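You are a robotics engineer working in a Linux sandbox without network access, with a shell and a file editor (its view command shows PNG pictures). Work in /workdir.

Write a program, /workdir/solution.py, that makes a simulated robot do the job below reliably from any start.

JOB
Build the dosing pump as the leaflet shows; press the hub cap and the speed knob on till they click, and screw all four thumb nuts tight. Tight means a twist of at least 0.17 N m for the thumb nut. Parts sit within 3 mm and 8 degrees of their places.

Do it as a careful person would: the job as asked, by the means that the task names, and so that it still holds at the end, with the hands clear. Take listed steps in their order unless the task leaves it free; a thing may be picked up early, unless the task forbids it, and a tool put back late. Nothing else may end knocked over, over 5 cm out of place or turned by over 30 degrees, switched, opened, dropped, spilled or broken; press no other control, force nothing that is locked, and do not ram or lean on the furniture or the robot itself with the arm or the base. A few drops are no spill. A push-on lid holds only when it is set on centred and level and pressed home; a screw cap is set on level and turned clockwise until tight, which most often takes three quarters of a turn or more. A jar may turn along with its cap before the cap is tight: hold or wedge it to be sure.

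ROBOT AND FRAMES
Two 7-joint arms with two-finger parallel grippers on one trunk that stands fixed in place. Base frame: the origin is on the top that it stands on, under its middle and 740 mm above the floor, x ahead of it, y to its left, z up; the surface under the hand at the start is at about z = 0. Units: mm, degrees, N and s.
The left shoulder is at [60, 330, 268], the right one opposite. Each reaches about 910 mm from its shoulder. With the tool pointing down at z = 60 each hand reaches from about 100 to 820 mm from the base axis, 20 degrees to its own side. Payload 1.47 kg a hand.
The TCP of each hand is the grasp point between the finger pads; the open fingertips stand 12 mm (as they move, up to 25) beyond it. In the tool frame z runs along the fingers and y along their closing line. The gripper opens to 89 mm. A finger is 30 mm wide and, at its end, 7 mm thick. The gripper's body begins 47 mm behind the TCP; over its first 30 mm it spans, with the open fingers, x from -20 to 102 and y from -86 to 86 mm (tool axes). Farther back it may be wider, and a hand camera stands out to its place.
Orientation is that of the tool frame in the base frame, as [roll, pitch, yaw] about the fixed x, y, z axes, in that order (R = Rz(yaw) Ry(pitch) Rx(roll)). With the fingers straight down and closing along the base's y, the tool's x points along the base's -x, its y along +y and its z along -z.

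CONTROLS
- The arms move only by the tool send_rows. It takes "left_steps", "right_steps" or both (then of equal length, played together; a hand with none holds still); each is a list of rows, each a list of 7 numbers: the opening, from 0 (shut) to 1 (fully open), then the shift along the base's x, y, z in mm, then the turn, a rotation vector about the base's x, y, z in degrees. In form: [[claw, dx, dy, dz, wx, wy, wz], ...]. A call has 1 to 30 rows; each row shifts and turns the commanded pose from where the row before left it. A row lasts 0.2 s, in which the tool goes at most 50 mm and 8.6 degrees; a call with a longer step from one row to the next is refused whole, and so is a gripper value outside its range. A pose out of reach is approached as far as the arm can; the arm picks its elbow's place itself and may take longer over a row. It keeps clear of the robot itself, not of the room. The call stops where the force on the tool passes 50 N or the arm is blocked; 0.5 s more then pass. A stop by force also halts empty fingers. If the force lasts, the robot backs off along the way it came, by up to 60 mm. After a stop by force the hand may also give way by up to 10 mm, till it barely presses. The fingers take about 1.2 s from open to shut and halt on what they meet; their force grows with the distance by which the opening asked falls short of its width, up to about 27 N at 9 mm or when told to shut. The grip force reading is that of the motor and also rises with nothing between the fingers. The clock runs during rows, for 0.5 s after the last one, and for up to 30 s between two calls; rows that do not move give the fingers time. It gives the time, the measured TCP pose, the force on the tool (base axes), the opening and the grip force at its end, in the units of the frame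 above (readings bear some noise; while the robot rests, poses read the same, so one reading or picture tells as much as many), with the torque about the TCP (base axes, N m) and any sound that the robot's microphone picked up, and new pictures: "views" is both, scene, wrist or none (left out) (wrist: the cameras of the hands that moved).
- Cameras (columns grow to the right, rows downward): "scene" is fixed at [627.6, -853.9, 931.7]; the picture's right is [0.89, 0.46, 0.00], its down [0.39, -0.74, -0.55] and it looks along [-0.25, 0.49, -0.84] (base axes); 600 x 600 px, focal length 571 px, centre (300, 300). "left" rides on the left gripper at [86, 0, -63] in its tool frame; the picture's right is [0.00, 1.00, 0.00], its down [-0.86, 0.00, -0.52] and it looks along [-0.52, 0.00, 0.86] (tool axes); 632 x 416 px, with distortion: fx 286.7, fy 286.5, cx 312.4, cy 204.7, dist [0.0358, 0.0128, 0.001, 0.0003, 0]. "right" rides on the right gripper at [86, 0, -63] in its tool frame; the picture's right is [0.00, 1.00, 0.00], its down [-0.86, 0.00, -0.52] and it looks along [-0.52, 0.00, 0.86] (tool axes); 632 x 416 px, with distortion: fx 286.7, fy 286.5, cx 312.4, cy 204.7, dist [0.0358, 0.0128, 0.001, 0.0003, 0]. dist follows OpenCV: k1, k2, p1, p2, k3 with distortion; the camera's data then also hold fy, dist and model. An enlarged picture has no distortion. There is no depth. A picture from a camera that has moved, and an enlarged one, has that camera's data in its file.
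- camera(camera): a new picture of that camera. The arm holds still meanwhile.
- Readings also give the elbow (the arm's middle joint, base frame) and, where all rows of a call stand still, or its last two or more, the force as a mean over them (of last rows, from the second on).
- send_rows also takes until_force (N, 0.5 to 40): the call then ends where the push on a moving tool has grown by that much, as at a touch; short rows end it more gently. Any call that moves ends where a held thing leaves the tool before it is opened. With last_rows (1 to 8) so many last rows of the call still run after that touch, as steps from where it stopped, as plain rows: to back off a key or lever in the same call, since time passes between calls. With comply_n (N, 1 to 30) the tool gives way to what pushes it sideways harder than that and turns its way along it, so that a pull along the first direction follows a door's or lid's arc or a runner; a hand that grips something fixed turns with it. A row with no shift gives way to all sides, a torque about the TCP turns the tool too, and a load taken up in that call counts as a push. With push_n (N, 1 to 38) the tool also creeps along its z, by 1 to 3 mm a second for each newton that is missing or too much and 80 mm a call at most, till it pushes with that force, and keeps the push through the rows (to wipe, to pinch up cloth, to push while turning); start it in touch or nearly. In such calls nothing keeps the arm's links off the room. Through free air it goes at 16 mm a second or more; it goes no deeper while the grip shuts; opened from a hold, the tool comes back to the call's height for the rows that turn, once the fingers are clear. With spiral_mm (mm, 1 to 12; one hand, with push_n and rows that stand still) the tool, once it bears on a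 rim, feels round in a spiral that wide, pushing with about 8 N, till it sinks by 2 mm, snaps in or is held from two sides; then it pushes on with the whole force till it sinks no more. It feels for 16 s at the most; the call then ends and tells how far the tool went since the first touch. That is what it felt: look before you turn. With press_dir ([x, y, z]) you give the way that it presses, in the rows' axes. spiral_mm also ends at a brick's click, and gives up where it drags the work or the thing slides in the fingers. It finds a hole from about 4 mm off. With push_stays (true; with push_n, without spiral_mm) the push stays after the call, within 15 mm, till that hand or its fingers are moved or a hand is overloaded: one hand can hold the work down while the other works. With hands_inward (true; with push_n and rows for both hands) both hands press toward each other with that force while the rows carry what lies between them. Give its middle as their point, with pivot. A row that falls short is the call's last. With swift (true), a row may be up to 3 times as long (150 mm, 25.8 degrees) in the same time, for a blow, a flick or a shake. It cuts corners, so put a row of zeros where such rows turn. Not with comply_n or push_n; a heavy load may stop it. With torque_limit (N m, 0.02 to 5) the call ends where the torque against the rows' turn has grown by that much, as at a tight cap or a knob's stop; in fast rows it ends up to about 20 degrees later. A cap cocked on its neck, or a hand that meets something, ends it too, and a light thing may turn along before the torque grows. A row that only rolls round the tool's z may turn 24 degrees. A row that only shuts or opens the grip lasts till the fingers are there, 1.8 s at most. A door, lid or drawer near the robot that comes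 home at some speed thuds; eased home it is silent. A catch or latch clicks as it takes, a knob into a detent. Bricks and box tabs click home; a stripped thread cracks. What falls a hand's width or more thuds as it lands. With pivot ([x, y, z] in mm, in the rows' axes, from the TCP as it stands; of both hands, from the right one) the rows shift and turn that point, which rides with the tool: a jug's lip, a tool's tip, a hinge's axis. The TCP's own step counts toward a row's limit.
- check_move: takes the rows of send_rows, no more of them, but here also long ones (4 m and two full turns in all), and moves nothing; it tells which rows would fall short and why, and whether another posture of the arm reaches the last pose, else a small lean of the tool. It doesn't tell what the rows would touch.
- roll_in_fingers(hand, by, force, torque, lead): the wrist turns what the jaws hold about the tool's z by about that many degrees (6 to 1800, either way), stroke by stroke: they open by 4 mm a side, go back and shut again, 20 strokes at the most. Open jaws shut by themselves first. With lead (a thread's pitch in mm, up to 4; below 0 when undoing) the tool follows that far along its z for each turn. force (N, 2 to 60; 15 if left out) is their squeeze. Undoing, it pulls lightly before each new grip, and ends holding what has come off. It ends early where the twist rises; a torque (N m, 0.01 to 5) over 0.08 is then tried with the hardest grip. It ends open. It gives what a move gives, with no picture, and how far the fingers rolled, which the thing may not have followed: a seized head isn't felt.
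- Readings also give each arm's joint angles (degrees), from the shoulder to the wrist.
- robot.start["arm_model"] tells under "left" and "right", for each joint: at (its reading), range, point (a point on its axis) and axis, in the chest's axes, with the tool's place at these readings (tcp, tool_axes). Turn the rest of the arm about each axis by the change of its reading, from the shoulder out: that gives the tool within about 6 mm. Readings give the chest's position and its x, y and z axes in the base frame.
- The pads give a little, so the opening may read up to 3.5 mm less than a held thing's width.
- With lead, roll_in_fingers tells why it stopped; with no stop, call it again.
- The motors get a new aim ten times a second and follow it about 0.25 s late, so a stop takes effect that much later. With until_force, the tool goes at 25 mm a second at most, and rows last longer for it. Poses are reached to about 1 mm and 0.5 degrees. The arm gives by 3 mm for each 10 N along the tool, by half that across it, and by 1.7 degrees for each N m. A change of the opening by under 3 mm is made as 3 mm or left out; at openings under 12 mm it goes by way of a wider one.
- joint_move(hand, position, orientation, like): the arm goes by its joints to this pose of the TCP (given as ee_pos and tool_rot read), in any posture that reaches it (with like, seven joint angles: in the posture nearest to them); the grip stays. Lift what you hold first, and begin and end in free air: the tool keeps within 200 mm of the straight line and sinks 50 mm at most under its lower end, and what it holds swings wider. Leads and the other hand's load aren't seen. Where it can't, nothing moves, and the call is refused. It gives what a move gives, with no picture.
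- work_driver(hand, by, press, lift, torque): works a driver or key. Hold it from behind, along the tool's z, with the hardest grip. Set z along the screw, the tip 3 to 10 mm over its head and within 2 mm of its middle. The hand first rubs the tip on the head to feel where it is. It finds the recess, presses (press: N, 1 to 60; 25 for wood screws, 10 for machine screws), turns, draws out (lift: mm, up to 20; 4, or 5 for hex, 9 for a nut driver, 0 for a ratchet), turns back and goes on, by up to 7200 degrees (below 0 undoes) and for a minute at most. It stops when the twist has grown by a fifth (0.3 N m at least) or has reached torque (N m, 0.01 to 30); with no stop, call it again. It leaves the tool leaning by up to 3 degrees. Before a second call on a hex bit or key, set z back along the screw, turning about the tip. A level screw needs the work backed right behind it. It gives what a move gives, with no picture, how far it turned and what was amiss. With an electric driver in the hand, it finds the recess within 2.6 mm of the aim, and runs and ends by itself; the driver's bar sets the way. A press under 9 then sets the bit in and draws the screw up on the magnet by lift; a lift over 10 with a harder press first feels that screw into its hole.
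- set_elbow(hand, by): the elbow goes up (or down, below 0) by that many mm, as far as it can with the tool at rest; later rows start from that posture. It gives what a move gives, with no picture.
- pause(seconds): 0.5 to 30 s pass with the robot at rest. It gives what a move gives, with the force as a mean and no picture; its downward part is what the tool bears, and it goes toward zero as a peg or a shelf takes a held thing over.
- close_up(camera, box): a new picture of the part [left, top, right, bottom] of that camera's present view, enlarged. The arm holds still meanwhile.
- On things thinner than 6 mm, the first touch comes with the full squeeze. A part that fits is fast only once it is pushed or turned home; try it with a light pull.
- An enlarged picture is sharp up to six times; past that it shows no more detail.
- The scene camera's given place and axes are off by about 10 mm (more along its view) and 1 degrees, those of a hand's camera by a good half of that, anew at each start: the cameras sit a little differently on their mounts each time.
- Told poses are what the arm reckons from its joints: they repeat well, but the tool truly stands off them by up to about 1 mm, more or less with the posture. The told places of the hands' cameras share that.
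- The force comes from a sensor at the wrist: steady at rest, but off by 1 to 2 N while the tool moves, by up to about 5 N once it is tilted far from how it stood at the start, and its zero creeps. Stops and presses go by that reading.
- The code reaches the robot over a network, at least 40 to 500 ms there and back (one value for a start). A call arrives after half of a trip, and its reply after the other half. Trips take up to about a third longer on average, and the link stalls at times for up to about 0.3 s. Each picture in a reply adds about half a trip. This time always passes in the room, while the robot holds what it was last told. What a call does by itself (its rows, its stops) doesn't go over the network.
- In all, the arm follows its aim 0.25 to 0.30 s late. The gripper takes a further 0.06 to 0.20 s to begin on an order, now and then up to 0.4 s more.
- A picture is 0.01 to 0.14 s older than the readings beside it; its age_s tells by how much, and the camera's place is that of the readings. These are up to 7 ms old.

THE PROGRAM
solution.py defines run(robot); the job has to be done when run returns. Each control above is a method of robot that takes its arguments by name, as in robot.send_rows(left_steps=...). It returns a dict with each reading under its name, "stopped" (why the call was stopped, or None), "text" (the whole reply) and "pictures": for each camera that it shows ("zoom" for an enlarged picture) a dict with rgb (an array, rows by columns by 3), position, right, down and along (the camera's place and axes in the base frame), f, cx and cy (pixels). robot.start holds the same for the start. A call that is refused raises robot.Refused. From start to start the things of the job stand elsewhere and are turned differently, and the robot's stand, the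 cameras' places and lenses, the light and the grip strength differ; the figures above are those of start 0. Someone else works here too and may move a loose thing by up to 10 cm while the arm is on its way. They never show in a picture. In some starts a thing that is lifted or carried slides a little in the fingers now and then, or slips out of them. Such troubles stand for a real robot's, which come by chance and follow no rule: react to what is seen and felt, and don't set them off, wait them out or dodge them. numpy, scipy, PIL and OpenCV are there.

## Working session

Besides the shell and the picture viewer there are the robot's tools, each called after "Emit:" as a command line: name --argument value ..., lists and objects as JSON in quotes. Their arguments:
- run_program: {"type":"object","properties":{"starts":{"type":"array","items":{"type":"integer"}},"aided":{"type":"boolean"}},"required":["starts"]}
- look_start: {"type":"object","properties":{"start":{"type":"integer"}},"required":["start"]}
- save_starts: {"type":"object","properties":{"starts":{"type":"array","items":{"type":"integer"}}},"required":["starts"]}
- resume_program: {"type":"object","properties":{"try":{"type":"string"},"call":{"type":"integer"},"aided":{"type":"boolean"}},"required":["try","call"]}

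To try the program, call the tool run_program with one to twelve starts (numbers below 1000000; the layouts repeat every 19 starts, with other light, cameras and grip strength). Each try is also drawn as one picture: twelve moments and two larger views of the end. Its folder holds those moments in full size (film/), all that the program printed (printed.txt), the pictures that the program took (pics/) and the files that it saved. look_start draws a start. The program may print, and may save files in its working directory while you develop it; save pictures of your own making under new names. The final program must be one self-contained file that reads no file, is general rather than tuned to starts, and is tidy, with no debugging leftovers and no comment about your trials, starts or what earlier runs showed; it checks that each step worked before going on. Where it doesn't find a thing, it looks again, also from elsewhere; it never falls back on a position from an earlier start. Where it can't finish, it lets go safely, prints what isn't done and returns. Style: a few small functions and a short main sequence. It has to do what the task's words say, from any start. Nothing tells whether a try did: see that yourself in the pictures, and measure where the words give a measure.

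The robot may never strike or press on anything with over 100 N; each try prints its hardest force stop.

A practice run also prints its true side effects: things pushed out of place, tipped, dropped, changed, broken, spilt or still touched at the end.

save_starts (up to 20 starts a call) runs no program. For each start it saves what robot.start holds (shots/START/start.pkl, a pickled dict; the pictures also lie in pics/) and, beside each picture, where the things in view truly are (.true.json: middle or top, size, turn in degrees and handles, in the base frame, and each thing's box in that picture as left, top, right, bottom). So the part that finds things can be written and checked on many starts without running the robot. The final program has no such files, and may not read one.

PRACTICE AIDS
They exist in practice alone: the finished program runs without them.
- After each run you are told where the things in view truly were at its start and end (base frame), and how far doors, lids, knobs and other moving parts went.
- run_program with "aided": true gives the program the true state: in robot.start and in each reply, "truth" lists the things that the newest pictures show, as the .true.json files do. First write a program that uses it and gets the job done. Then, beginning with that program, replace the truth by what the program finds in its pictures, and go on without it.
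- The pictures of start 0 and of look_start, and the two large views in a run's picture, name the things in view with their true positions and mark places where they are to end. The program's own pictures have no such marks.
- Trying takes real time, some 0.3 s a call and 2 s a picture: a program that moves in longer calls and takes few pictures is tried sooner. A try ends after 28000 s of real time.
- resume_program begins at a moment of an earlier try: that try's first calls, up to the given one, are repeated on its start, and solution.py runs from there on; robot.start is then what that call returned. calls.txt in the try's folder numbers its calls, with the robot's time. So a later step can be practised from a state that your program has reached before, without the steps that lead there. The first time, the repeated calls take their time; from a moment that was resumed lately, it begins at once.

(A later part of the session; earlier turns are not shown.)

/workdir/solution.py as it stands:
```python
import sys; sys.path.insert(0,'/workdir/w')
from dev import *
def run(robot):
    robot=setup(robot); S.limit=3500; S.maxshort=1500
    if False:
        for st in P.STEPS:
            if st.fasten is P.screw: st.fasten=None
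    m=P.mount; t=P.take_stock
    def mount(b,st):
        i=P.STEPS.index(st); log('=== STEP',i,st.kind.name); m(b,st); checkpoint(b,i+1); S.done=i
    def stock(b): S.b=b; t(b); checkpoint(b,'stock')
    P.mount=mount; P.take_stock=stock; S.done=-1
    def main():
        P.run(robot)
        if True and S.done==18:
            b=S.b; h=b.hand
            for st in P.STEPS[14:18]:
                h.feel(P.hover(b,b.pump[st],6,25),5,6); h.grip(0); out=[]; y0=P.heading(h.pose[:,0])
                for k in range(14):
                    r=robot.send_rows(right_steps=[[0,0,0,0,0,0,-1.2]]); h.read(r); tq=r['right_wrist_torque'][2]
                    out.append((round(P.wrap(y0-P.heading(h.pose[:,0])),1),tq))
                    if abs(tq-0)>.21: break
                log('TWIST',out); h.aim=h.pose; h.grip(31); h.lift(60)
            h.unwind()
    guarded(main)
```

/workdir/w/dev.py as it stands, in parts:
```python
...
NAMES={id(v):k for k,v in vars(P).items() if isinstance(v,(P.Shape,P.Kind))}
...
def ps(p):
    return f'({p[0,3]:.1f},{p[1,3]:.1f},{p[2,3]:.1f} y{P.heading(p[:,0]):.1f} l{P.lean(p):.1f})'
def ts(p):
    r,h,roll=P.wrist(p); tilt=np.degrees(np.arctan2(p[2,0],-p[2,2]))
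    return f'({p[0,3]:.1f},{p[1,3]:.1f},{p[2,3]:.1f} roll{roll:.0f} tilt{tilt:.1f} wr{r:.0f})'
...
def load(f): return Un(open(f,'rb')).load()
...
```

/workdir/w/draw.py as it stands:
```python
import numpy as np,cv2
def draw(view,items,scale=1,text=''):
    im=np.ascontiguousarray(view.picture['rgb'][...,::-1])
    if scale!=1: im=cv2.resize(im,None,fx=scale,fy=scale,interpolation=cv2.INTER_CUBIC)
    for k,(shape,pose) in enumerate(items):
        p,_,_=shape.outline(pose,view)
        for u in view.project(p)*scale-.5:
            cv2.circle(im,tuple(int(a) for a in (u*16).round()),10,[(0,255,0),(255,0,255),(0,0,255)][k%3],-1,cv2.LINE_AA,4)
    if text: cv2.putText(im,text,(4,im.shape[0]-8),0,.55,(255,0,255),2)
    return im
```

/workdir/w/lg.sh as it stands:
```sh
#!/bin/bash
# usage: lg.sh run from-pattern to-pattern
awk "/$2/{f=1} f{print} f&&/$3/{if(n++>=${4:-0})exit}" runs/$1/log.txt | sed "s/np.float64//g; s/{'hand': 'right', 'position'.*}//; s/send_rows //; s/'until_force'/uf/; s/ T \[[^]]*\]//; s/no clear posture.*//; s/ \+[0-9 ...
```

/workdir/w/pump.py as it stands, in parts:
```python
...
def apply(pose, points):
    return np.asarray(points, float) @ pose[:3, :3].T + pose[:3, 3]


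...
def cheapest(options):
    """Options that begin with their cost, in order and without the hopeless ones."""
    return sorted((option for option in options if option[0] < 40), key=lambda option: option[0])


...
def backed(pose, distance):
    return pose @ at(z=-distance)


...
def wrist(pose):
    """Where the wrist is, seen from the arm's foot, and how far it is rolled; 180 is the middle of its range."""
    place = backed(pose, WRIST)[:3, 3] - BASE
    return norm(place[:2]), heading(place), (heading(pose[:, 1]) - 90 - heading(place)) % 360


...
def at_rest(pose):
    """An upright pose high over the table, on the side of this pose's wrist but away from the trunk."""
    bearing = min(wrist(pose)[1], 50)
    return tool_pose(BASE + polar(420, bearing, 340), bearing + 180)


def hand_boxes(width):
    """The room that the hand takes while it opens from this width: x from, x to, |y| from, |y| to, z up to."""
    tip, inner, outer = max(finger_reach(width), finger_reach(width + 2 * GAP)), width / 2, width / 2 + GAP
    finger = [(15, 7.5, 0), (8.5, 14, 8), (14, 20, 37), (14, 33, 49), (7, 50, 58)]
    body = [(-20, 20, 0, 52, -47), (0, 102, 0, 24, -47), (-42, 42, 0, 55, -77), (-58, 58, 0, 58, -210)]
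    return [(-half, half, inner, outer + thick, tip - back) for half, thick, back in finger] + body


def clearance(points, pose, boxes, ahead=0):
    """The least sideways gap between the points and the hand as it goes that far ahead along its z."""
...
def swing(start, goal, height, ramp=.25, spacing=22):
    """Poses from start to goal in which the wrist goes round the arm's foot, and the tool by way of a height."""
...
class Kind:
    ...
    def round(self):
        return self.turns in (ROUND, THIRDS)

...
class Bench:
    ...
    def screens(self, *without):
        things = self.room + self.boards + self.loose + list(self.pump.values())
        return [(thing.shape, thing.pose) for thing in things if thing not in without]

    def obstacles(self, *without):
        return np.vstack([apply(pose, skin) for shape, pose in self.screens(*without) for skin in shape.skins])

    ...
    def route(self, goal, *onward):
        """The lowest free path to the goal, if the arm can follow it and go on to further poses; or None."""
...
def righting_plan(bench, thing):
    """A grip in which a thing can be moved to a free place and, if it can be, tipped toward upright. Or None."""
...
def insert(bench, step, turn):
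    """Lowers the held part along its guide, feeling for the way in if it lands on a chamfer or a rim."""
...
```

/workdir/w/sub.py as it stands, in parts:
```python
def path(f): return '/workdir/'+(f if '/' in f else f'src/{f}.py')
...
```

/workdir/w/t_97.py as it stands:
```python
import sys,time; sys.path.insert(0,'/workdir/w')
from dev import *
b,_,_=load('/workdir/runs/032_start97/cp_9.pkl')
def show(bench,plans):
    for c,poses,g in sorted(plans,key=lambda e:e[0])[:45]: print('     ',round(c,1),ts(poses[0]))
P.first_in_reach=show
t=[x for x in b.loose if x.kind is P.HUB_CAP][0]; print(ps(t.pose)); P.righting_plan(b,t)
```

```bash
cd /workdir && grep -h "^truly\|noted roller pin\|noted speed knob" runs/032_start99/log.txt runs/032_start101/log.txt runs/035_start121/log.txt | cut -c1-120; W=150 w/lg.sh 032_start101 "noted thrust" "noted hub" | head -50; python3 -c "
import pickle
L=pickle.load(open('w/layouts.pkl','rb')); print(type(L)); 
for k in (4,6,7): print(k,L[k] if not isinstance(L[k],dict) else {a:b for a,b in L[k].items() if 'pin' in a or 'knob' in a})" | cut -c1-1500
```

```text
[  65    87s  186r] noted roller pin (104.3,-64.5,3.6 y0.1 l0.0)
[  68    90s  192r] noted roller pin (139.1,-100.6,3.6 y-0.1 l0.0)
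[  71    91s  199r] noted roller pin (173.8,-137.4,3.6 y-0.0 l0.0)
[ 158   284s  740r] noted speed knob (138.1,-254.0,-0.4 y0.7 l0.0)
[ 223   380s  868r] noted roller pin (396.2,-622.2,-0.4 y-0.6 l0.0)
[ 246   416s  916r] noted roller pin (395.8,-452.6,-0.4 y0.2 l0.0)
[ 268   450s  959r] noted roller pin (311.1,-537.9,-0.4 y0.0 l0.0)
[ 288   472s  988r] noted roller pin (396.4,-622.7,-0.4 y-0.3 l0.0)
[ 308   497s 1029r] noted roller pin (394.9,-453.3,-0.4 y-0.1 l0.0)
[ 328   520s 1065r] noted roller pin (311.6,-537.3,-0.4 y0.3 l0.0)
[ 348   544s 1099r] noted roller pin (395.7,-622.5,-0.4 y-0.5 l0.0)
[ 368   569s 1136r] noted roller pin (396.5,-452.4,-0.4 y0.2 l0.0)
[ 392   599s 1175r] noted roller pin (311.5,-537.3,-0.4 y-0.0 l0.0)
[ 412   622s 1206r] noted roller pin (397.0,-622.1,-0.4 y0.1 l0.0)
[ 432   648s 1244r] noted roller pin (396.3,-452.0,-0.4 y0.2 l0.0)
[ 452   671s 1275r] noted roller pin (311.2,-537.5,-0.4 y0.0 l0.0)
[ 472   694s 1307r] noted roller pin (396.4,-622.8,-0.4 y-0.3 l0.0)
[ 492   718s 1340r] noted roller pin (396.0,-452.7,-0.4 y0.2 l0.0)
[ 512   742s 1377r] noted roller pin (311.9,-537.5,-0.4 y-0.1 l0.0)
[ 532   764s 1408r] noted roller pin (395.9,-622.3,-0.4 y-0.4 l0.0)
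[ 556   796s 1450r] noted roller pin (396.6,-452.8,-0.4 y0.3 l0.0)
[ 576   819s 1481r] noted roller pin (311.2,-537.3,-0.4 y0.0 l0.0)
[ 705  1012s 1752r] noted roller pin (394.7,-621.5,3.6 y59.8 l90.0)
[ 805  1188s 1996r] noted roller pin (311.4,-537.5,-0.4 y-0.4 l0.0)
[1175  1976s 3086r] noted roller pin (371.5,-338.9,6.8 y34.9 l89.5)
[1228  2106s 3271r] noted speed knob (137.7,-254.1,-0.4 y-0.4 l0.0)
[1264  2164s 3331r] noted roller pin (386.5,-637.8,3.6 y138.8 l90.0)
[1286  2195s 3355r] noted roller pin (363.0,-441.8,3.6 y72.3 l90.0)
[1322  2239s 3388r] noted roller pin (383.4,-635.2,3.6 y139.0 l90.0)
[1336  2257s 3398r] noted roller pin (362.3,-441.1,3.6 y72.5 l90.0)
[1359  2283s 3416r] noted roller pin (384.8,-635.7,3.6 y139.0 l90.0)
[1373  2306s 3429r] noted roller pin (363.2,-440.9,3.6 y72.1 l90.0)
[1396  2331s 3447r] noted roller pin (384.8,-636.2,3.6 y138.8 l90.0)
[1416  2353s 3463r] noted roller pin (379.7,-446.2,2.2 y72.2 l69.1)
[1439  2382s 3482r] noted roller pin (384.0,-635.5,3.6 y139.2 l90.0)
[1465  2422s 3515r] noted roller pin (395.9,-453.5,-0.4 y0.1 l0.0)
[1488  2448s 3534r] noted roller pin (384.3,-635.0,3.6 y139.0 l90.0)
[1508  2482s 3563r] noted roller pin (396.2,-452.2,-0.4 y0.3 l0.0)
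[1531  2510s 3585r] noted roller pin (384.6,-635.7,3.6 y139.2 l90.0)
[1551  2541s 3611r] noted roller pin (396.9,-453.0,-0.4 y0.3 l0.0)
[  67    95s  210r] noted roller pin (139.1,-48.4,4.4 y0.0 l0.0)
[  70    99s  217r] noted roller pin (176.9,-81.0,4.4 y0.1 l0.0)
[  73   102s  223r] noted roller pin (215.1,-113.2,4.4 y-0.0 l0.0)
[ 114   226s  606r] noted speed knob (246.7,37.4,0.4 y-0.2 l0.0)
[  62   106s  103r] noted roller pin (123.9,-67.0,4.4 y0.1 l0.0)
[  68   117s  115r] noted roller pin (159.0,-102.5,4.4 y0.1 l0.0)
[  83   146s  158r] noted roller pin (194.5,-137.7,4.4 y-0.1 l0.0)
[ 128   276s  314r] noted speed knob (126.6,-263.4,0.4 y-0.3 l0.0)
[ 294   578s  557r] noted roller pin (123.8,-67.0,4.4 y-0.1 l0.0)
[ 301   593s  569r] noted roller pin (159.2,-102.3,4.4 y0.4 l0.0)
[ 307   605s  581r] noted roller pin (194.4,-137.6,4.4 y-0.1 l0.0)
[ 361   757s  747r] noted speed knob (126.5,-263.2,0.4 y-0.1 l0.0)
[1062  1975s 2315r] noted speed knob (126.4,-263.2,0.4 y-0.3 l0.0)
[  59    85s] noted thrust washer (295.2,-89.3,20.4 y0.1 l0.0)
[  59    85s] examine thrust washer [295.27 -89.89  20.4 ] -> ('thrust washer', array([295.15, -89.31,  22.4 ]), '(295.2,-89.3,20.4 y0.1 l0.0)')
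[  62    89s]   set_elbow n=0 {'hand': 'right', 'by': 100} [140.2 -49.  140.4] w 88.8 F [ 0.6 -0.1  0.3] J [ 52. -31.  23. 159.  15.  51.  18.] OOR: r
[  62    89s]   travel -> (140.2,-49.0,140.4 roll150 tilt0.1 wr293) [ 52. -31.  23. 159.  15.  51.  18.]
[  63    89s]   fit#30 PIN (141.6,-45.5,12.4 y-0.2 l0.0) d=[1.98 3.34 0.  ] t=[ 0.    0.   -0.19] share=0.44 spread=0.42 len=79
[  63    89s]   fit#31 PIN (139.0,-48.3,4.4 y-0.0 l0.0) d=[-0.57  0.57  0.  ] t=[ 0.    0.   -0.01] share=0.62 spread=0.57 len=80
[  63    89s]   fit#32 PIN (130.7,-56.1,13.4 y-2.5 l23.4) d=[-3.74 -2.31 -0.25] t=[-38.24  16.71   3.24] share=0.41 spread=0.38 len=54
[  63    89s]   fit#33 PIN (128.2,-59.4,6.1 y-2.6 l24.6) d=[-6.16 -5.22  0.32] t=[-39.48  17.08   3.48] share=0.53 spread=0.48 len=48
[  63    89s]   fit#34 PIN (139.0,-48.2,4.4 y-0.0 l0.0) d=[-0.  0.  0.] t=[ 0.    0.   -0.02] share=0.62 spread=0.58 len=80
[  66    95s]   set_elbow n=0 {'hand': 'right', 'by': 100} [139.8 -48.6 140.2] w 88.8 F [0.4 0.4 0.4] J [ 55. -30.  20. 159.  13.  51.  50.] OOR: row 
[  66    95s]   travel -> (139.8,-48.6,140.2 roll120 tilt0.1 wr293) [ 55. -30.  20. 159.  13.  51.  50.]
[  67    95s]   fit#35 PIN (143.0,-47.2,12.4 y-0.3 l0.0) d=[3.39 1.61 0.  ] t=[ 0.   0.  -0.3] share=0.46 spread=0.45 len=79
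[  67    95s]   fit#36 PIN (139.3,-48.4,4.4 y-0.0 l0.0) d=[-0.24  0.41  0.  ] t=[ 0.    0.   -0.01] share=0.69 spread=0.65 len=80
[  67    95s]   fit#37 PIN (139.1,-48.4,4.4 y0.0 l0.0) d=[ 0.11 -0.11 -0.  ] t=[0.   0.   0.06] share=0.48 spread=0.47 len=159
[  67    95s]   fit#38 PIN (139.1,-48.4,4.4 y0.0 l0.0) d=[-0.22  0.05  0.  ] t=[0.   0.   0.05] share=0.49 spread=0.47 len=159
[  67    95s] noted roller pin (139.1,-48.4,4.4 y0.0 l0.0)
[  67    95s] examine roller pin [139.59 -48.82   4.4 ] -> ('roller pin', array([139.13, -48.36,  22.4 ]), '(139.1,-48.4,4.4 y0.0 l0.0)')
[  69    99s]   travel -> (178.1,-81.1,140.4 roll180 tilt0.0 wr275) [ 62. -33.   3. 162.   2.  51.  -2.]
[  70    99s]   fit#39 PIN (178.3,-77.4,12.4 y0.0 l0.0) d=[0.75 3.9  0.  ] t=[0.   0.   0.01] share=0.49 spread=0.47 len=78
[  70    99s]   fit#40 PIN (176.9,-81.0,4.4 y0.1 l0.0) d=[-0.65  0.35  0.  ] t=[0.   0.   0.05] share=0.69 spread=0.63 len=78
[  70    99s]   fit#41 PIN (176.9,-81.0,4.4 y0.1 l0.0) d=[-0.  0.  0.] t=[0.   0.   0.04] share=0.69 spread=0.63 len=78
[  70    99s] noted roller pin (176.9,-81.0,4.4 y0.1 l0.0)
[  70    99s] examine roller pin [177.58 -81.33   4.4 ] -> ('roller pin', array([176.93, -80.97,  22.4 ]), '(176.9,-81.0,4.4 y0.1 l0.0)')
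[  72   102s]   travel -> (215.3,-112.7,140.2 roll180 tilt0.0 wr267) [ 54. -35.  -0. 163.   0.  52.   0.]
[  73   102s]   fit#42 PIN (217.1,-109.9,12.4 y0.2 l0.0) d=[1.53 3.9  0.  ] t=[0.   0.   0.18] share=0.47 spread=0.44 len=80
[  73   102s]   fit#43 PIN (215.1,-113.2,4.4 y-0.0 l0.0) d=[-0.47  0.6   0.  ] t=[ 0.    0.   -0.01] share=0.69 spread=0.63 len=80
[  73   102s]   fit#44 PIN (215.1,-113.2,4.4 y-0.0 l0.0) d=[ 0. -0.  0.] t=[ 0.    0.   -0.01] share=0.69 spread=0.63 len=80
[  73   102s] noted roller pin (215.1,-113.2,4.4 y-0.0 l0.0)
[  73   102s] examine roller pin [ 215.57 -113.83    4.4 ] -> ('roller pin', array([ 215.1 , -113.23,   22.4 ]), '(215.1,-113.2,4.4 y-0.0 l0.0)')
[  75   109s]   travel -> (425.9,-218.6,119.1 roll180 tilt-0.2 wr384) [ 33.  -7. -16. 144.  -2.  43.   2.]
[  76   109s]   fit#45 CAP (425.5,-218.4,0.4 y0.1 l0.0) d=[-0.48  0.63  0.  ] t=[0.   0.   0.06] share=0.85 spread=0.83 len=165
[  76   109s]   fit#46 CAP (425.5,-218.4,0.4 y0.1 l0.0) d=[0. 0. 0.] t=[0.   0.   0.08] share=0.85 spread=0.83 len=165
[  76   109s] noted hub cap (425.5,-218.4,0.4 y0.1 l0.0)
<class 'dict'>
4 [{'name': 'pump motor', 'centre': [261.0, -340.0, 69.0], 'size': [190.0, 125.0, 138.0], 'yaw': 35.0, 'tilt': 0, 'foot_top_z': [0.0, 138.0]}, {'name': 'thrust washer', 'centre': [255.0, -122.0, 22.0], 'size': [30.0, 30.0, 4.0], 'yaw': -46.0, 'tilt': 0, 'foot_top_z': [20.0, 24.0]}, {'name': 'roller pin', 'centre': [105.0, -65.0, 22.0], 'size': [8.0, 8.0, 36.0], 'yaw': -46.0, 'tilt': 0, 'foot_top_z': [4.0, 40.0]}, {'name': 'roller', 'centre': [302.0, -15.0, 10.0], 'size': [18.0, 17.0, 20.0], 'yaw': 16.0, 'tilt': 0, 'foot_top_z': [0.0, 20.0]}, {'name': 'roller pin', 'centre': [139.0, -101.0, 22.0], 'size': [8.0, 8.0, 36.0], 'yaw': -46.0, 'tilt': 0, 'foot_top_z': [4.0, 40.0]},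 {'name': 'roller', 'centre': [284.0, 26.0, 10.0], 'size': [18.0, 17.0, 20.0], 'yaw': 76.0, 'tilt': 0, 'foot_top_z': [0.0, 20.0]}, {'name': 'roller pin', 'centre': [174.0, -138.0, 22.0], 'size': [8.0, 8.0, 36.0], 'yaw': -46.0, 'tilt': 0, 'foot_top_z': [4.0, 40.0]}, {'name': 'roller', 'centre': [75.0, -216.0, 10.0], 'size': [18.0, 17.0, 20.0], 'yaw': 63.0, 'tilt': 0, 'foot_top_z': [0.0, 20.0]}, {'name': 'keeper disc', 'centre': [207.0, -71.0, 24.0], 'size': [58.0, 58.0, 7.0], 'yaw': -46.0, 'tilt': 0, 'foot_top_z': [20.0, 27.0]}, {'name': 'track housing', 'centre': [446.0, -232.0, 28.0], 'size': [100.0, 100.0, 56.0], 'yaw': -38.0, 'tilt': 0, 'foot_top_z': [0.0, 56.0]}, {'name': 'inlet fitting', 'centre': [603.0, -547.0, 27.0], 'size': [18.0, 39.0, 29.0], 'yaw': -134.0, 'tilt': 0, 'foot_top_z': [12.0, 41.0]}, 
6 [{'name': 'pump motor', 'centre': [332.0, -304.0, 69.0], 'size': [190.0, 125.0, 138.0], 'yaw': -45.0, 'tilt': 0, 'foot_top_z': [0.0, 138.0]}, {'name': 'thrust washer', 'centre': [295.0, -90.0, 22.0], 'size': [30.0, 30.0, 4.0], 'yaw': -41.0, 'tilt': 0, 'foot_top_z': [20.0, 24.0]}, {'name': 'roller pin', 'centre': [140.0, -49.0, 22.0], 'size': [8.0, 8.0, 36.0], 'yaw': -41.0, 'tilt': 0, 'foot_top_z': [4.0, 40.0]}, {'name': 'roller', 'centre': [114.0, -228.0, 10.0], 'size': [18.0, 17.0, 20.0], 'yaw': 132.0, 'tilt': 0, 'foot_top_z': [0.0, 20.0]}, {'name': 'roller pin', 'centre': [178.0, -82.0, 22.0], 'size': [8.0, 8.0, 36.0], 'yaw': -41.0, 'tilt': 0, 'foot_top_z': [4.0, 40.0]}, {'name': 'roller', 'centre': [41.0, -177.0, 10.0], 'size': [18.0, 17.0, 20.0], 'yaw': -146.0, 'tilt': 0, 'foot_top_z': [0.0, 20.0]}, {'name': 'roller pin', 'centre': [216.0, -114.0, 22.0], 'size': [8.0, 8.0, 36.0], 'yaw': -41.0, 'tilt': 0, 'foot_top_z': [4.0, 40.0]}, {'name': 'roller', 'centre': [213.0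, -306.0, 10.0], 'size': [18.0, 17.0, 20.0], 'yaw': 35.0, 'tilt': 0, 'foot_top_z': [0.0, 20.0]}, {'name': 'keeper disc', 'centre': [242.0, -45.0, 24.0], 'size': [58.0, 58.0, 7.0], 'yaw': -41.0, 'tilt': 0, 'foot_top_z': [20.0, 27.0]}, {'name': 'track housing', 'centre': [453.0, -454.0, 28.0], 'size': [100.0, 100.0, 56.0], 'yaw': 142.0, 'tilt': 0, 'foot_top_z': [0.0, 56.0]}, {'name': 'inlet fitting', 'centre': [799.0, -522.0, 15.0], 'size': [18.0, 39.0, 29.0], 'yaw': 156.0, 'tilt': 0, 'foot_top_z': [0.0, 29.0]
7 [{'name': 'pump motor', 'centre': [387.0, -298.0, 69.0], 'size': [190.0, 125.0, 138.0], 'yaw': 139.0, 'tilt': 0, 'foot_top_z': [0.0, 138.0]}, {'name': 'thrust washer', 'centre': [276.0, -120.0, 22.0], 'size': [30.0, 30.0, 4.0], 'yaw': -45.0, 'tilt': 0, 'foot_top_z': [20.0, 24.0]}, {'name': 'drive disc', 'centre': [173.0, -18.0, 25.0], 'size': [58.0, 58.0, 9.0], 'yaw': -45.0, 'tilt': 0, 'foot_top_z': [20.0, 29.0]}, {'name': 'roller pin', 'centre': [124.0, -67.0, 22.0], 'size': [8.0, 8.0, 36.0], 'yaw': -45.0, 'tilt': 0, 'foot_top_z': [4.0, 40.0]}, {'name': 'roller', 'centre': [261.0, -173.0, 22.0], 'size': [18.0, 17.0, 20.0], 'yaw': 92.0, 'tilt': 0, 'foot_top_z': [12.0, 32.0]}, {'name': 'roller pin', 'centre': [159.0, -102.0, 22.0], 'size': [8.0, 8.0, 36.0], 'yaw': -45.0, 'tilt': 0, 'foot_top_z': [4.0, 40.0]}, {'name': 'roller', 'centre': [39.0, -155.0, 10.0], 'size': [18.0, 17.0, 20.0], 'yaw': 134.0, 'tilt': 0, 'foot_top_z': [0.0, 20.0]}, {'name': 'roller pin', 'centre': [194.0, -138.0, 22.0], 'size': [8.0, 8.0, 36.0], 'yaw': -45.0, 'tilt': 0, 'foot_top_z': [4.0, 40.0]}, {'name': 'roller', 'centre': [322.0, -69.0, 10.0], 'size': [18.0, 17.0, 20.0], 'yaw': 2.0, 'tilt': 0, 'foot_top_z': [0.0, 20.0]}, {'name': 'keeper disc', 'centre': [226.0, -71.0, 24.0], 'size': [58.0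, 58.0, 7.0], 'yaw': -45.0, 'tilt': 0, 'foot_top_z': [20.0, 27.0]}, {'name': 'track housing', 'centre': [219.0, -385.0, 28.0], 'size': [100.0, 100.0, 56.0], 'yaw': -107.0, 'tilt': 0, 'foot_top_z': [0.0, 56.0]}, {
```

```bash
cd /workdir && ls runs | tr '\n' ' '; echo; sed -i 's#032_start97/cp_9#038_start135/cp_9#' w/t_97.py; python3 w/t_97.py; cat runs/034_start58/solution.py | head -50; cut -c1-220 runs/034_start58/log.txt | head -60
```

```text
002_start1 003_start0 004_start11 004_start4 005_start0 005_start1 005_start10 005_start12 005_start13 005_start2 005_start3 005_start5 005_start6 005_start7 005_start8 005_start9 006_start14 006_start15 006_start16 006_start17 006_start18 007_start11 007_start12 007_start18 008_start14 009_start12 010_start12 011_start0 011_start11 011_start12 011_start18 012_start0 013_start0 014_start0 015_start0 016_start0 017_start0 018_start0 019_start0 020_start0 021_start0 022_start0 023_start20 023_start29 023_start30 023_start31 024_start0 025_start39 025_start43 025_start47 025_start48 025_start49 025_start53 025_start54 025_start56 026_start0 027_start0 028_start58 028_start62 028_start67 028_start75 030_start58 030_start62 030_start67 030_start75 031_start58 031_start62 031_start77 031_start81 031_start86 031_start94 032_start101 032_start102 032_start103 032_start104 032_start105 032_start106 032_start107 032_start110 032_start95 032_start97 032_start98 032_start99 033_start58 033_start62 033_start67 033_start75 034_start58 034_start62 034_start67 034_start75 035_start116 035_start118 035_start121 035_start123 036_start118 037_start118 038_start135 038_start137 038_start140 038_start142 
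(-12.1,-259.8,0.1 y-0.1 l0.0)
      10.6 (-15.8,-253.3,30.5 roll173 tilt-22.0 wr218)
      10.7 (-16.9,-251.4,30.5 roll173 tilt-22.0 wr221)
      10.8 (-17.3,-254.5,30.5 roll180 tilt-22.0 wr220)
      10.9 (-15.1,-254.4,30.8 roll174 tilt-33.0 wr268)
      10.9 (-14.6,-250.4,30.5 roll166 tilt-22.0 wr215)
      11.0 (-16.4,-255.4,30.8 roll180 tilt-33.0 wr270)
      11.0 (-15.8,-256.0,30.5 roll180 tilt-22.0 wr218)
      11.0 (-14.0,-252.5,30.5 roll166 tilt-22.0 wr213)
      11.1 (-16.3,-252.3,30.8 roll174 tilt-33.0 wr270)
      11.2 (-19.5,-255.5,30.8 roll185 tilt-33.0 wr271)
      11.3 (-13.6,-257.0,30.5 roll173 tilt-22.0 wr214)
      11.3 (-18.1,-253.7,30.8 roll180 tilt-33.0 wr273)
      11.3 (-18.0,-249.5,30.5 roll173 tilt-22.0 wr223)
      11.5 (-14.3,-257.5,30.5 roll180 tilt-22.0 wr216)
      11.5 (-13.9,-256.5,30.8 roll174 tilt-33.0 wr265)
      11.6 (-17.4,-256.7,30.8 roll185 tilt-33.0 wr268)
      11.7 (-20.4,-251.4,30.5 roll180 tilt-22.0 wr225)
      11.9 (-14.7,-257.1,30.8 roll180 tilt-33.0 wr268)
      12.0 (-20.4,-254.9,30.5 roll186 tilt-22.0 wr221)
      12.1 (-22.3,-253.9,30.5 roll186 tilt-22.0 wr223)
      12.1 (-12.9,-256.7,30.5 roll166 tilt-22.0 wr208)
      12.3 (-12.6,-258.9,30.5 roll173 tilt-22.0 wr212)
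      12.3 (-17.5,-250.3,30.8 roll174 tilt-33.0 wr273)
      12.3 (-21.5,-254.3,30.8 roll185 tilt-33.0 wr273)
      12.3 (-12.8,-259.0,30.5 roll180 tilt-22.0 wr214)
      12.7 (-19.8,-252.0,30.8 roll180 tilt-33.0 wr275)
      12.8 (-18.5,-256.0,30.5 roll187 tilt-22.0 wr219)
      12.9 (-15.3,-257.9,30.8 roll185 tilt-33.0 wr266)
      12.9 (-19.0,-247.7,30.5 roll173 tilt-22.0 wr225)
      12.9 (-10.2,-256.5,30.8 roll153 tilt-33.0 wr215)
      13.0 (-12.3,-258.8,30.5 roll166 tilt-22.0 wr206)
      13.0 (-9.0,-254.4,30.8 roll153 tilt-33.0 wr217)
      13.1 (-12.8,-258.5,30.8 roll174 tilt-33.0 wr263)
      13.3 (-14.8,-258.2,30.5 roll187 tilt-22.0 wr215)
      13.4 (-15.7,-246.3,30.5 roll166 tilt-22.0 wr219)
      13.4 (-24.1,-252.8,30.5 roll186 tilt-22.0 wr225)
      13.6 (-21.9,-249.9,30.5 roll180 tilt-22.0 wr227)
      14.4 (-24.9,-256.3,24.9 roll7 tilt68.0 wr382)
      14.5 (-26.6,-255.8,25.6 roll7 tilt68.0 wr384)
      14.7 (-23.5,-253.1,24.9 roll4 tilt68.0 wr390)
      14.7 (-25.1,-252.2,25.6 roll4 tilt68.0 wr392)
      14.9 (-13.3,-259.1,30.8 roll185 tilt-33.0 wr263)
      14.9 (-21.2,-250.6,29.2 roll180 tilt-12.0 wr176)
      15.0 (-25.3,-259.8,24.9 roll11 tilt68.0 wr370)
      15.1 (-11.4,-260.5,30.8 roll180 tilt-33.0 wr263)
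import sys; sys.path.insert(0,'/workdir/w')
from dev import *
import os
def run(robot):
    raw=robot; robot=setup(robot,pics=False,keep=False)
    def main():
        key=min((58,62,67,75),key=lambda s:abs(np.load(f'/workdir/w/first{s}.npy')-robot.start['pictures']['right']['position']).max())
        h=P.Hand(robot); P.park_left_arm(robot); h.lift(max(380-h.pose[2,3],0)); h.grip(28)
        spots={58:[(136,100,P.HUB_CAP),(115,90,P.HUB_CAP)],62:[(45,94,P.SPEED_KNOB),(45,80,P.YELLOW_ROLLER)],67:[(90,85,P.HUB_CAP),(160,110,P.HUB_CAP)],75:[(0,85,P.HUB_CAP),(-30,95,P.HUB_CAP)]}[key]
        for be,r,kind in spots:
            h.follow(P.swing(h.aim,P.at_rest(P.tool_pose(P.BASE+P.polar(r,be,30),0)),340)); h.unwind()
            th=P.Thing(kind.shape,P.frame(P.BASE+P.polar(r,be)),kind)
            for tilt in (-22,-33,-40,38,47,57,68,78):
                out=''
                for d in (-45,-30,-20,-10,0,10,20,30,45):
                    yaw=be+d+(180 if tilt<0 else 0)
                    gs=[th.pose@g.pose for g in P.loose_grips(th,yaw,tilt,0) if g.cost<7]
                    if not gs: out+=' -'; continue
                    g=max(gs,key=lambda g:P.norm((P.backed(g,47)[:3,3]-P.BASE)[:2]))
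                    up=P.backed(g,60)
                    path=P.swing(h.aim,up,340)
                    t=raw.check_move(right_steps=h.rows([*path[::-1-len(path)//12][::-1],g],2000,170))['text']
                    out+=' '+('OK' if 'short' not in t else 'ap' if 'another posture' in t else '.')
                    if d==0: note=ts(g)+t[t.find('(row'):][:60].replace('\n',' ')
                log('RES',be,r,f'{tilt:4d}',out,'|',note)
    guarded(main)
[   1     3s    1r]   send_rows n=0 {} [ 391.  -494.3  290.7] w 88.7 F [ 0.4 -0.1  0.2] T [0.01 0.06 0.  ] 
[   7    21s   11r]   joint_move n=0 {'hand': 'right', 'position': [329.97079606834654, -8.26133389002922, 340.0], 'orientation': [180.0, 0.0, 49.99999999999998], 'like': [50.00000000000001, -10, 0, 110, 0, 80, 0]} [330.
[   7    21s   17r] RES 136 100  -22  OK OK OK OK ap ap ap . . | (-20.4,-252.3,30.4 roll180 tilt-22.0 wr224)(row 6: the arm would meet the robot's body; short by 10.0 m
[   7    21s   23r] RES 136 100  -33  . OK OK ap ap ap . . . | (-18.1,-254.6,30.7 roll180 tilt-33.0 wr272)(row 6: the arm would meet the robot's body; short by 28.0 m
[   7    21s   29r] RES 136 100  -40  . ap ap ap ap ap . . . | (-18.8,-253.9,30.3 roll180 tilt-40.0 wr302)(row 6: the arm would meet the robot's body; short by 30.0 m
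[   7    21s   36r] RES 136 100   38  . . . ap ap . . . . | (-18.1,-254.6,30.5 roll0 tilt38.0 wr293)(row 7: the arm would meet the robot's body; short by 60.0 m
[   7    21s   42r] RES 136 100   47  . ap ap ap ap ap . . . | (-19.2,-253.5,29.6 roll0 tilt47.0 wr329)(row 8: the arm would meet the robot's body; short by 81.0 m
[   7    21s   49r] RES 136 100   57  . ap ap ap ap ap ap . . | (-22.2,-250.6,27.7 roll0 tilt57.0 wr366)(row 2: the arm would meet the other arm; short by 9.0 mm an
[   7    21s   57r] RES 136 100   68  . ap ap ap ap ap . ap . | (-25.3,-247.6,24.8 roll0 tilt68.0 wr397)(row 3: the arm would meet the other arm; short by 36.0 mm a
[   7    21s   65r] RES 136 100   78  . ap ap ap ap ap . . . | (-26.4,-246.6,23.0 roll0 tilt78.0 wr414)(row 2: the arm would meet the other arm; short by 7.0 mm an
[  10    32s   67r]   joint_move n=0 {'hand': 'right', 'position': [330.5156580136996, -8.719314664863305, 340.0], 'orientation': [180.0, 1.2722218725854067e-14, 49.90290095517569], 'like': [49.90290095517568, -10, 0, 11
[  10    32s   71r] RES 115 90  -22  OK OK OK OK OK OK . . . | (17.0,-237.7,30.4 roll180 tilt-22.0 wr214)h
[  10    32s   75r] RES 115 90  -33  . OK OK OK OK . . . . | (18.3,-240.7,30.7 roll180 tilt-33.0 wr262)h
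[  10    32s   80r] RES 115 90  -40  . OK OK ap ap . . . . | (17.9,-239.8,30.3 roll180 tilt-40.0 wr292)(row 10: the arm would meet the robot's body; short by 23.0 
[  10    32s   86r] RES 115 90   38  . . . . . . . . . | (18.3,-240.6,30.5 roll0 tilt38.0 wr283)(row 10: the arm would meet the robot's body; short by 41.0 
[  10    32s   92r] RES 115 90   47  OK ap ap ap ap . . . . | (16.5,-236.6,29.6 roll0 tilt47.0 wr322)(row 10: the arm would meet the robot's body; short by 29.0 
[  10    32s  101r] RES 115 90   57  OK ap . . ap ap . . . | (15.9,-235.4,27.7 roll0 tilt57.0 wr356)(row 3: the arm would meet the other arm; short by 5.0 mm an
[  10    32s  110r] RES 115 90   68  ap . . . ap ap ap . . | (14.1,-231.6,24.8 roll0 tilt68.0 wr387)(row 3: the arm would meet the other arm; short by 14.0 mm a
[  10    32s  121r] RES 115 90   78  . . . . . . . . . | (13.5,-230.2,23.0 roll0 tilt78.0 wr404)(row 3: the arm would meet the other arm; short by 5.0 mm an
[  10    32s  121r] END
```

```bash
cd /workdir && cat > w/t_135.py <<'E'
import sys,time; sys.path.insert(0,'/workdir/w')
from dev import *
b,_,_=load('/workdir/runs/038_start135/cp_9.pkl')
b.hand.width=28
print('start',ts(b.hand.aim))
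def show(bench,plans):
    plans=P.cheapest(plans); print(len(plans))
    for c,poses,g in plans[:70]:
        paths=[]
        bench.hand.reaches=lambda path,onward: paths.append(path)
        up=P.backed(poses[0],60); bench.route(up,poses[0])
        pts=bench.obstacles(); bx=P.hand_boxes(28)
        print('     ',round(c,1),ts(poses[0]),'wb',round(P.wrist(poses[0])[1]),'paths',[(len(p),round(max(q[2,3] for q in p))) for p in paths],'clr',round(P.clearance(pts,up,bx,15),1))
P.first_in_reach=show
t=[x for x in b.loose if x.kind is P.HUB_CAP][0]; print(ps(t.pose)); P.righting_plan(b,t)
E
python3 w/t_135.py
```

```text
start (301.3,-374.0,177.5 roll147 tilt-0.2 wr246)
(-12.1,-259.8,0.1 y-0.1 l0.0)
117
      10.6 (-15.8,-253.3,30.5 roll173 tilt-22.0 wr218) wb 127 paths [] clr 25.0
      10.7 (-16.9,-251.4,30.5 roll173 tilt-22.0 wr221) wb 127 paths [] clr 25.0
      10.8 (-17.3,-254.5,30.5 roll180 tilt-22.0 wr220) wb 135 paths [] clr 19.1
      10.9 (-15.1,-254.4,30.8 roll174 tilt-33.0 wr268) wb 126 paths [] clr 25.0
      10.9 (-14.6,-250.4,30.5 roll166 tilt-22.0 wr215) wb 119 paths [] clr 7.8
      11.0 (-16.4,-255.4,30.8 roll180 tilt-33.0 wr270) wb 135 paths [] clr 23.7
      11.0 (-15.8,-256.0,30.5 roll180 tilt-22.0 wr218) wb 135 paths [] clr 17.3
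      11.0 (-14.0,-252.5,30.5 roll166 tilt-22.0 wr213) wb 119 paths [] clr 8.9
      11.1 (-16.3,-252.3,30.8 roll174 tilt-33.0 wr270) wb 126 paths [] clr 25.0
      11.2 (-19.5,-255.5,30.8 roll185 tilt-33.0 wr271) wb 145 paths [] clr 17.8
      11.3 (-13.6,-257.0,30.5 roll173 tilt-22.0 wr214) wb 127 paths [] clr 19.8
      11.3 (-18.1,-253.7,30.8 roll180 tilt-33.0 wr273) wb 135 paths [] clr 23.7
      11.3 (-18.0,-249.5,30.5 roll173 tilt-22.0 wr223) wb 127 paths [] clr 25.0
      11.5 (-14.3,-257.5,30.5 roll180 tilt-22.0 wr216) wb 135 paths [] clr 17.3
      11.5 (-13.9,-256.5,30.8 roll174 tilt-33.0 wr265) wb 126 paths [] clr 25.0
      11.6 (-17.4,-256.7,30.8 roll185 tilt-33.0 wr268) wb 145 paths [] clr 17.8
      11.7 (-20.4,-251.4,30.5 roll180 tilt-22.0 wr225) wb 135 paths [] clr 23.1
      11.9 (-14.7,-257.1,30.8 roll180 tilt-33.0 wr268) wb 135 paths [] clr 23.7
      12.0 (-20.4,-254.9,30.5 roll186 tilt-22.0 wr221) wb 144 paths [] clr 17.8
      12.1 (-22.3,-253.9,30.5 roll186 tilt-22.0 wr223) wb 144 paths [] clr 17.8
      12.1 (-12.9,-256.7,30.5 roll166 tilt-22.0 wr208) wb 119 paths [] clr 8.9
      12.3 (-12.6,-258.9,30.5 roll173 tilt-22.0 wr212) wb 127 paths [] clr 19.8
      12.3 (-17.5,-250.3,30.8 roll174 tilt-33.0 wr273) wb 126 paths [] clr 25.0
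      12.3 (-21.5,-254.3,30.8 roll185 tilt-33.0 wr273) wb 145 paths [] clr 19.2
      12.3 (-12.8,-259.0,30.5 roll180 tilt-22.0 wr214) wb 135 paths [] clr 17.2
      12.7 (-19.8,-252.0,30.8 roll180 tilt-33.0 wr275) wb 135 paths [] clr 23.7
      12.8 (-18.5,-256.0,30.5 roll187 tilt-22.0 wr219) wb 143 paths [] clr 15.1
      12.9 (-15.3,-257.9,30.8 roll185 tilt-33.0 wr266) wb 145 paths [] clr 16.8
      12.9 (-19.0,-247.7,30.5 roll173 tilt-22.0 wr225) wb 127 paths [] clr 25.0
      12.9 (-10.2,-256.5,30.8 roll153 tilt-33.0 wr215) wb 87 paths [(34, 213), (40, 213), (36, 248)] clr 22.7
      13.0 (-12.3,-258.8,30.5 roll166 tilt-22.0 wr206) wb 119 paths [] clr 9.9
      13.0 (-9.0,-254.4,30.8 roll153 tilt-33.0 wr217) wb 87 paths [(34, 213), (40, 213), (36, 248)] clr 23.5
      13.1 (-12.8,-258.5,30.8 roll174 tilt-33.0 wr263) wb 126 paths [] clr 25.0
      13.3 (-14.8,-258.2,30.5 roll187 tilt-22.0 wr215) wb 143 paths [] clr 13.3
      13.4 (-15.7,-246.3,30.5 roll166 tilt-22.0 wr219) wb 119 paths [] clr 3.8
      13.4 (-24.1,-252.8,30.5 roll186 tilt-22.0 wr225) wb 144 paths [] clr 17.8
      13.6 (-21.9,-249.9,30.5 roll180 tilt-22.0 wr227) wb 135 paths [] clr 23.7
      14.4 (-24.9,-256.3,24.9 roll7 tilt68.0 wr382) wb 158 paths [] clr 25.0
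      14.5 (-26.6,-255.8,25.6 roll7 tilt68.0 wr384) wb 158 paths [] clr 25.0
      14.7 (-23.5,-253.1,24.9 roll4 tilt68.0 wr390) wb 146 paths [] clr 25.0
      14.7 (-25.1,-252.2,25.6 roll4 tilt68.0 wr392) wb 146 paths [] clr 25.0
      14.9 (-13.3,-259.1,30.8 roll185 tilt-33.0 wr263) wb 145 paths [] clr 15.2
      14.9 (-21.2,-250.6,29.2 roll180 tilt-12.0 wr176) wb 135 paths [] clr 18.5
      15.0 (-25.3,-259.8,24.9 roll11 tilt68.0 wr370) wb 169 paths [(90, 213), (98, 213), (91, 248)] clr 15.7
      15.1 (-11.4,-260.5,30.8 roll180 tilt-33.0 wr263) wb 135 paths [] clr 17.3
      15.2 (-25.9,-256.0,27.8 roll8 tilt57.0 wr357) wb 157 paths [] clr 21.6
      15.2 (-27.2,-259.8,25.6 roll11 tilt68.0 wr372) wb 169 paths [(90, 213), (98, 213), (91, 248)] clr 15.7
      15.2 (-22.7,-249.1,29.2 roll180 tilt-12.0 wr178) wb 135 paths [] clr 20.5
      15.4 (-22.4,-257.0,27.8 roll8 tilt57.0 wr353) wb 157 paths [] clr 21.6
      15.4 (-26.7,-251.3,26.4 roll4 tilt68.0 wr393) wb 146 paths [] clr 25.0
      15.5 (-9.0,-254.5,30.6 roll336 tilt38.0 wr237) wb 84 paths [] clr 25.0
      15.5 (-21.4,-250.4,24.9 roll360 tilt68.0 wr392) wb 135 paths [] clr 19.1
      15.5 (-22.7,-249.1,25.6 roll360 tilt68.0 wr394) wb 135 paths [] clr 19.1
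      15.5 (-10.1,-252.5,30.5 roll153 tilt-22.0 wr190) wb 102 paths [] clr 6.9
      15.5 (-24.5,-252.6,27.8 roll4 tilt57.0 wr364) wb 146 paths [] clr 25.0
      15.6 (-30.0,-254.9,24.9 roll7 tilt68.0 wr388) wb 158 paths [] clr 25.0
      15.6 (-10.4,-262.6,30.5 roll172 tilt-22.0 wr208) wb 128 paths [] clr 18.6
      15.6 (-9.6,-250.4,30.5 roll153 tilt-22.0 wr192) wb 102 paths [] clr 4.9
      15.7 (-19.6,-246.7,29.2 roll171 tilt-12.0 wr176) wb 129 paths [] clr 25.0
      15.8 (-21.3,-254.4,27.8 roll4 tilt57.0 wr361) wb 146 paths [] clr 25.0
      15.9 (-22.3,-257.0,26.0 roll7 tilt68.0 wr380) wb 158 paths [] clr 24.6
      15.9 (-10.3,-256.7,30.6 roll335 tilt38.0 wr234) wb 85 paths [] clr 25.0
      16.0 (-22.7,-253.6,28.9 roll4 tilt57.0 wr362) wb 146 paths [] clr 25.0
      16.1 (-11.2,-262.9,30.5 roll165 tilt-22.0 wr202) wb 120 paths [] clr 13.0
      16.1 (-11.7,-260.0,32.3 roll187 tilt-22.0 wr211) wb 143 paths [] clr 13.2
      16.2 (-30.6,-259.8,24.9 roll11 tilt68.0 wr375) wb 169 paths [(90, 213), (98, 213), (91, 248)] clr 16.1
      16.2 (-25.2,-246.6,24.9 roll360 tilt68.0 wr397) wb 135 paths [] clr 19.1
      16.3 (-10.3,-253.2,30.7 roll334 tilt25.0 wr203) wb 101 paths [(75, 178), (76, 213), (82, 213)] clr -9.4
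      16.4 (-21.2,-254.5,26.0 roll4 tilt68.0 wr387) wb 146 paths [] clr 25.0
      16.4 (-22.2,-249.6,27.8 roll360 tilt57.0 wr367) wb 135 paths [] clr 25.0
```

```bash
cd /workdir && cat > w/t_135.py <<'E'
import sys,time; sys.path.insert(0,'/workdir/w')
from dev import *
b,_,_=load('/workdir/runs/038_start135/cp_9.pkl')
b.hand.width=28
def show(bench,plans):
    plans=P.cheapest(plans)
    for c,poses,g in [plans[i] for i in (0,4,7,8)]:
        up=P.backed(poses[0],60); bx=P.hand_boxes(28); print(ts(poses[0]),round(P.wrist(poses[0])[1]))
        for start in (bench.hand.aim,P.at_rest(up)):
          for h in (213,283,353):
            path=P.swing(start,up,h); out={}
            for sh,pose in bench.screens():
                pts=np.vstack([P.apply(pose,s) for s in sh.skins])
                cl=[P.clearance(pts,q,bx,15) for q in path]; i=int(np.argmin(cl))
                if cl[i]<13: out[NAMES[id(sh)]]=(round(cl[i],1),ts(path[i]),round(P.wrist(path[i])[1]))
            print('  ',h,out)
P.first_in_reach=show
t=[x for x in b.loose if x.kind is P.HUB_CAP][0]; print(ps(t.pose)); P.righting_plan(b,t)
E
python3 w/t_135.py | sed 's/np.float64//g'
```

```text
(-12.1,-259.8,0.1 y-0.1 l0.0)
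(-15.8,-253.3,30.5 roll173 tilt-22.0 wr218) 127
   213 {'TRUNK': ((-15.1), '(27.5,-175.6,203.2 roll167 tilt-17.0 wr242)', 95)}
   283 {'TRUNK': ((-16.8), '(28.0,-175.3,268.9 roll167 tilt-16.9 wr242)', 95)}
   353 {'TRUNK': ((-18.0), '(29.1,-174.7,337.3 roll167 tilt-16.9 wr242)', 94)}
   213 {'TRUNK': ((-29.0), '(15.8,-104.6,213.0 roll176 tilt-14.3 wr303)', 100)}
   283 {'TRUNK': ((-29.0), '(15.8,-104.6,283.0 roll176 tilt-14.3 wr303)', 100)}
   353 {'TRUNK': ((-29.0), '(25.2,-93.2,353.0 roll176 tilt-13.6 wr309)', 97)}
(-14.6,-250.4,30.5 roll166 tilt-22.0 wr215) 119
   213 {'TRUNK': ((-13.1), '(18.2,-186.3,170.7 roll164 tilt-18.4 wr238)', 96)}
   283 {'TRUNK': ((-15.9), '(21.9,-183.8,226.7 roll164 tilt-18.1 wr238)', 95)}
   353 {'TRUNK': ((-15.6), '(15.0,-188.6,252.9 roll164 tilt-18.6 wr238)', 98)}
   213 {'TRUNK': ((-29.0), '(43.7,-93.2,213.0 roll172 tilt-13.6 wr307)', 92)}
   283 {'TRUNK': ((-29.0), '(43.7,-93.2,283.0 roll172 tilt-13.6 wr307)', 92)}
   353 {'TRUNK': ((-29.0), '(25.1,-114.7,353.0 roll171 tilt-15.0 wr295)', 96)}
(-14.0,-252.5,30.5 roll166 tilt-22.0 wr213) 119
   213 {'TRUNK': ((-12.0), '(-8.6,-213.6,117.8 roll166 tilt-20.6 wr235)', 110)}
   283 {'TRUNK': ((-14.8), '(21.6,-185.5,226.7 roll164 tilt-18.1 wr237)', 95)}
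   353 {'TRUNK': ((-13.9), '(14.9,-190.4,252.9 roll164 tilt-18.6 wr236)', 98)}
   213 {'TRUNK': ((-29.0), '(43.3,-94.5,213.0 roll172 tilt-13.6 wr306)', 92)}
   283 {'TRUNK': ((-29.0), '(43.3,-94.5,283.0 roll172 tilt-13.6 wr306)', 92)}
   353 {'TRUNK': ((-29.0), '(43.3,-94.5,353.0 roll172 tilt-13.6 wr306)', 92)}
(-16.3,-252.3,30.8 roll174 tilt-33.0 wr270) 126
   213 {'TRUNK': ((-28.9), '(-10.7,-194.5,142.0 roll172 tilt-29.2 wr296)', 110)}
   283 {'TRUNK': ((-28.8), '(-1.9,-186.1,202.2 roll171 tilt-28.1 wr294)', 105)}
   353 {'TRUNK': ((-29.0), '(10.1,-176.7,289.0 roll169 tilt-26.7 wr292)', 99)}
   213 {'TRUNK': ((-29.0), '(17.6,-99.5,213.0 roll177 tilt-21.5 wr344)', 99)}
   283 {'TRUNK': ((-29.0), '(-14.1,-149.0,249.4 roll176 tilt-26.1 wr327)', 110)}
   353 {'TRUNK': ((-29.0), '(17.6,-99.5,353.0 roll177 tilt-21.5 wr344)', 99)}
```

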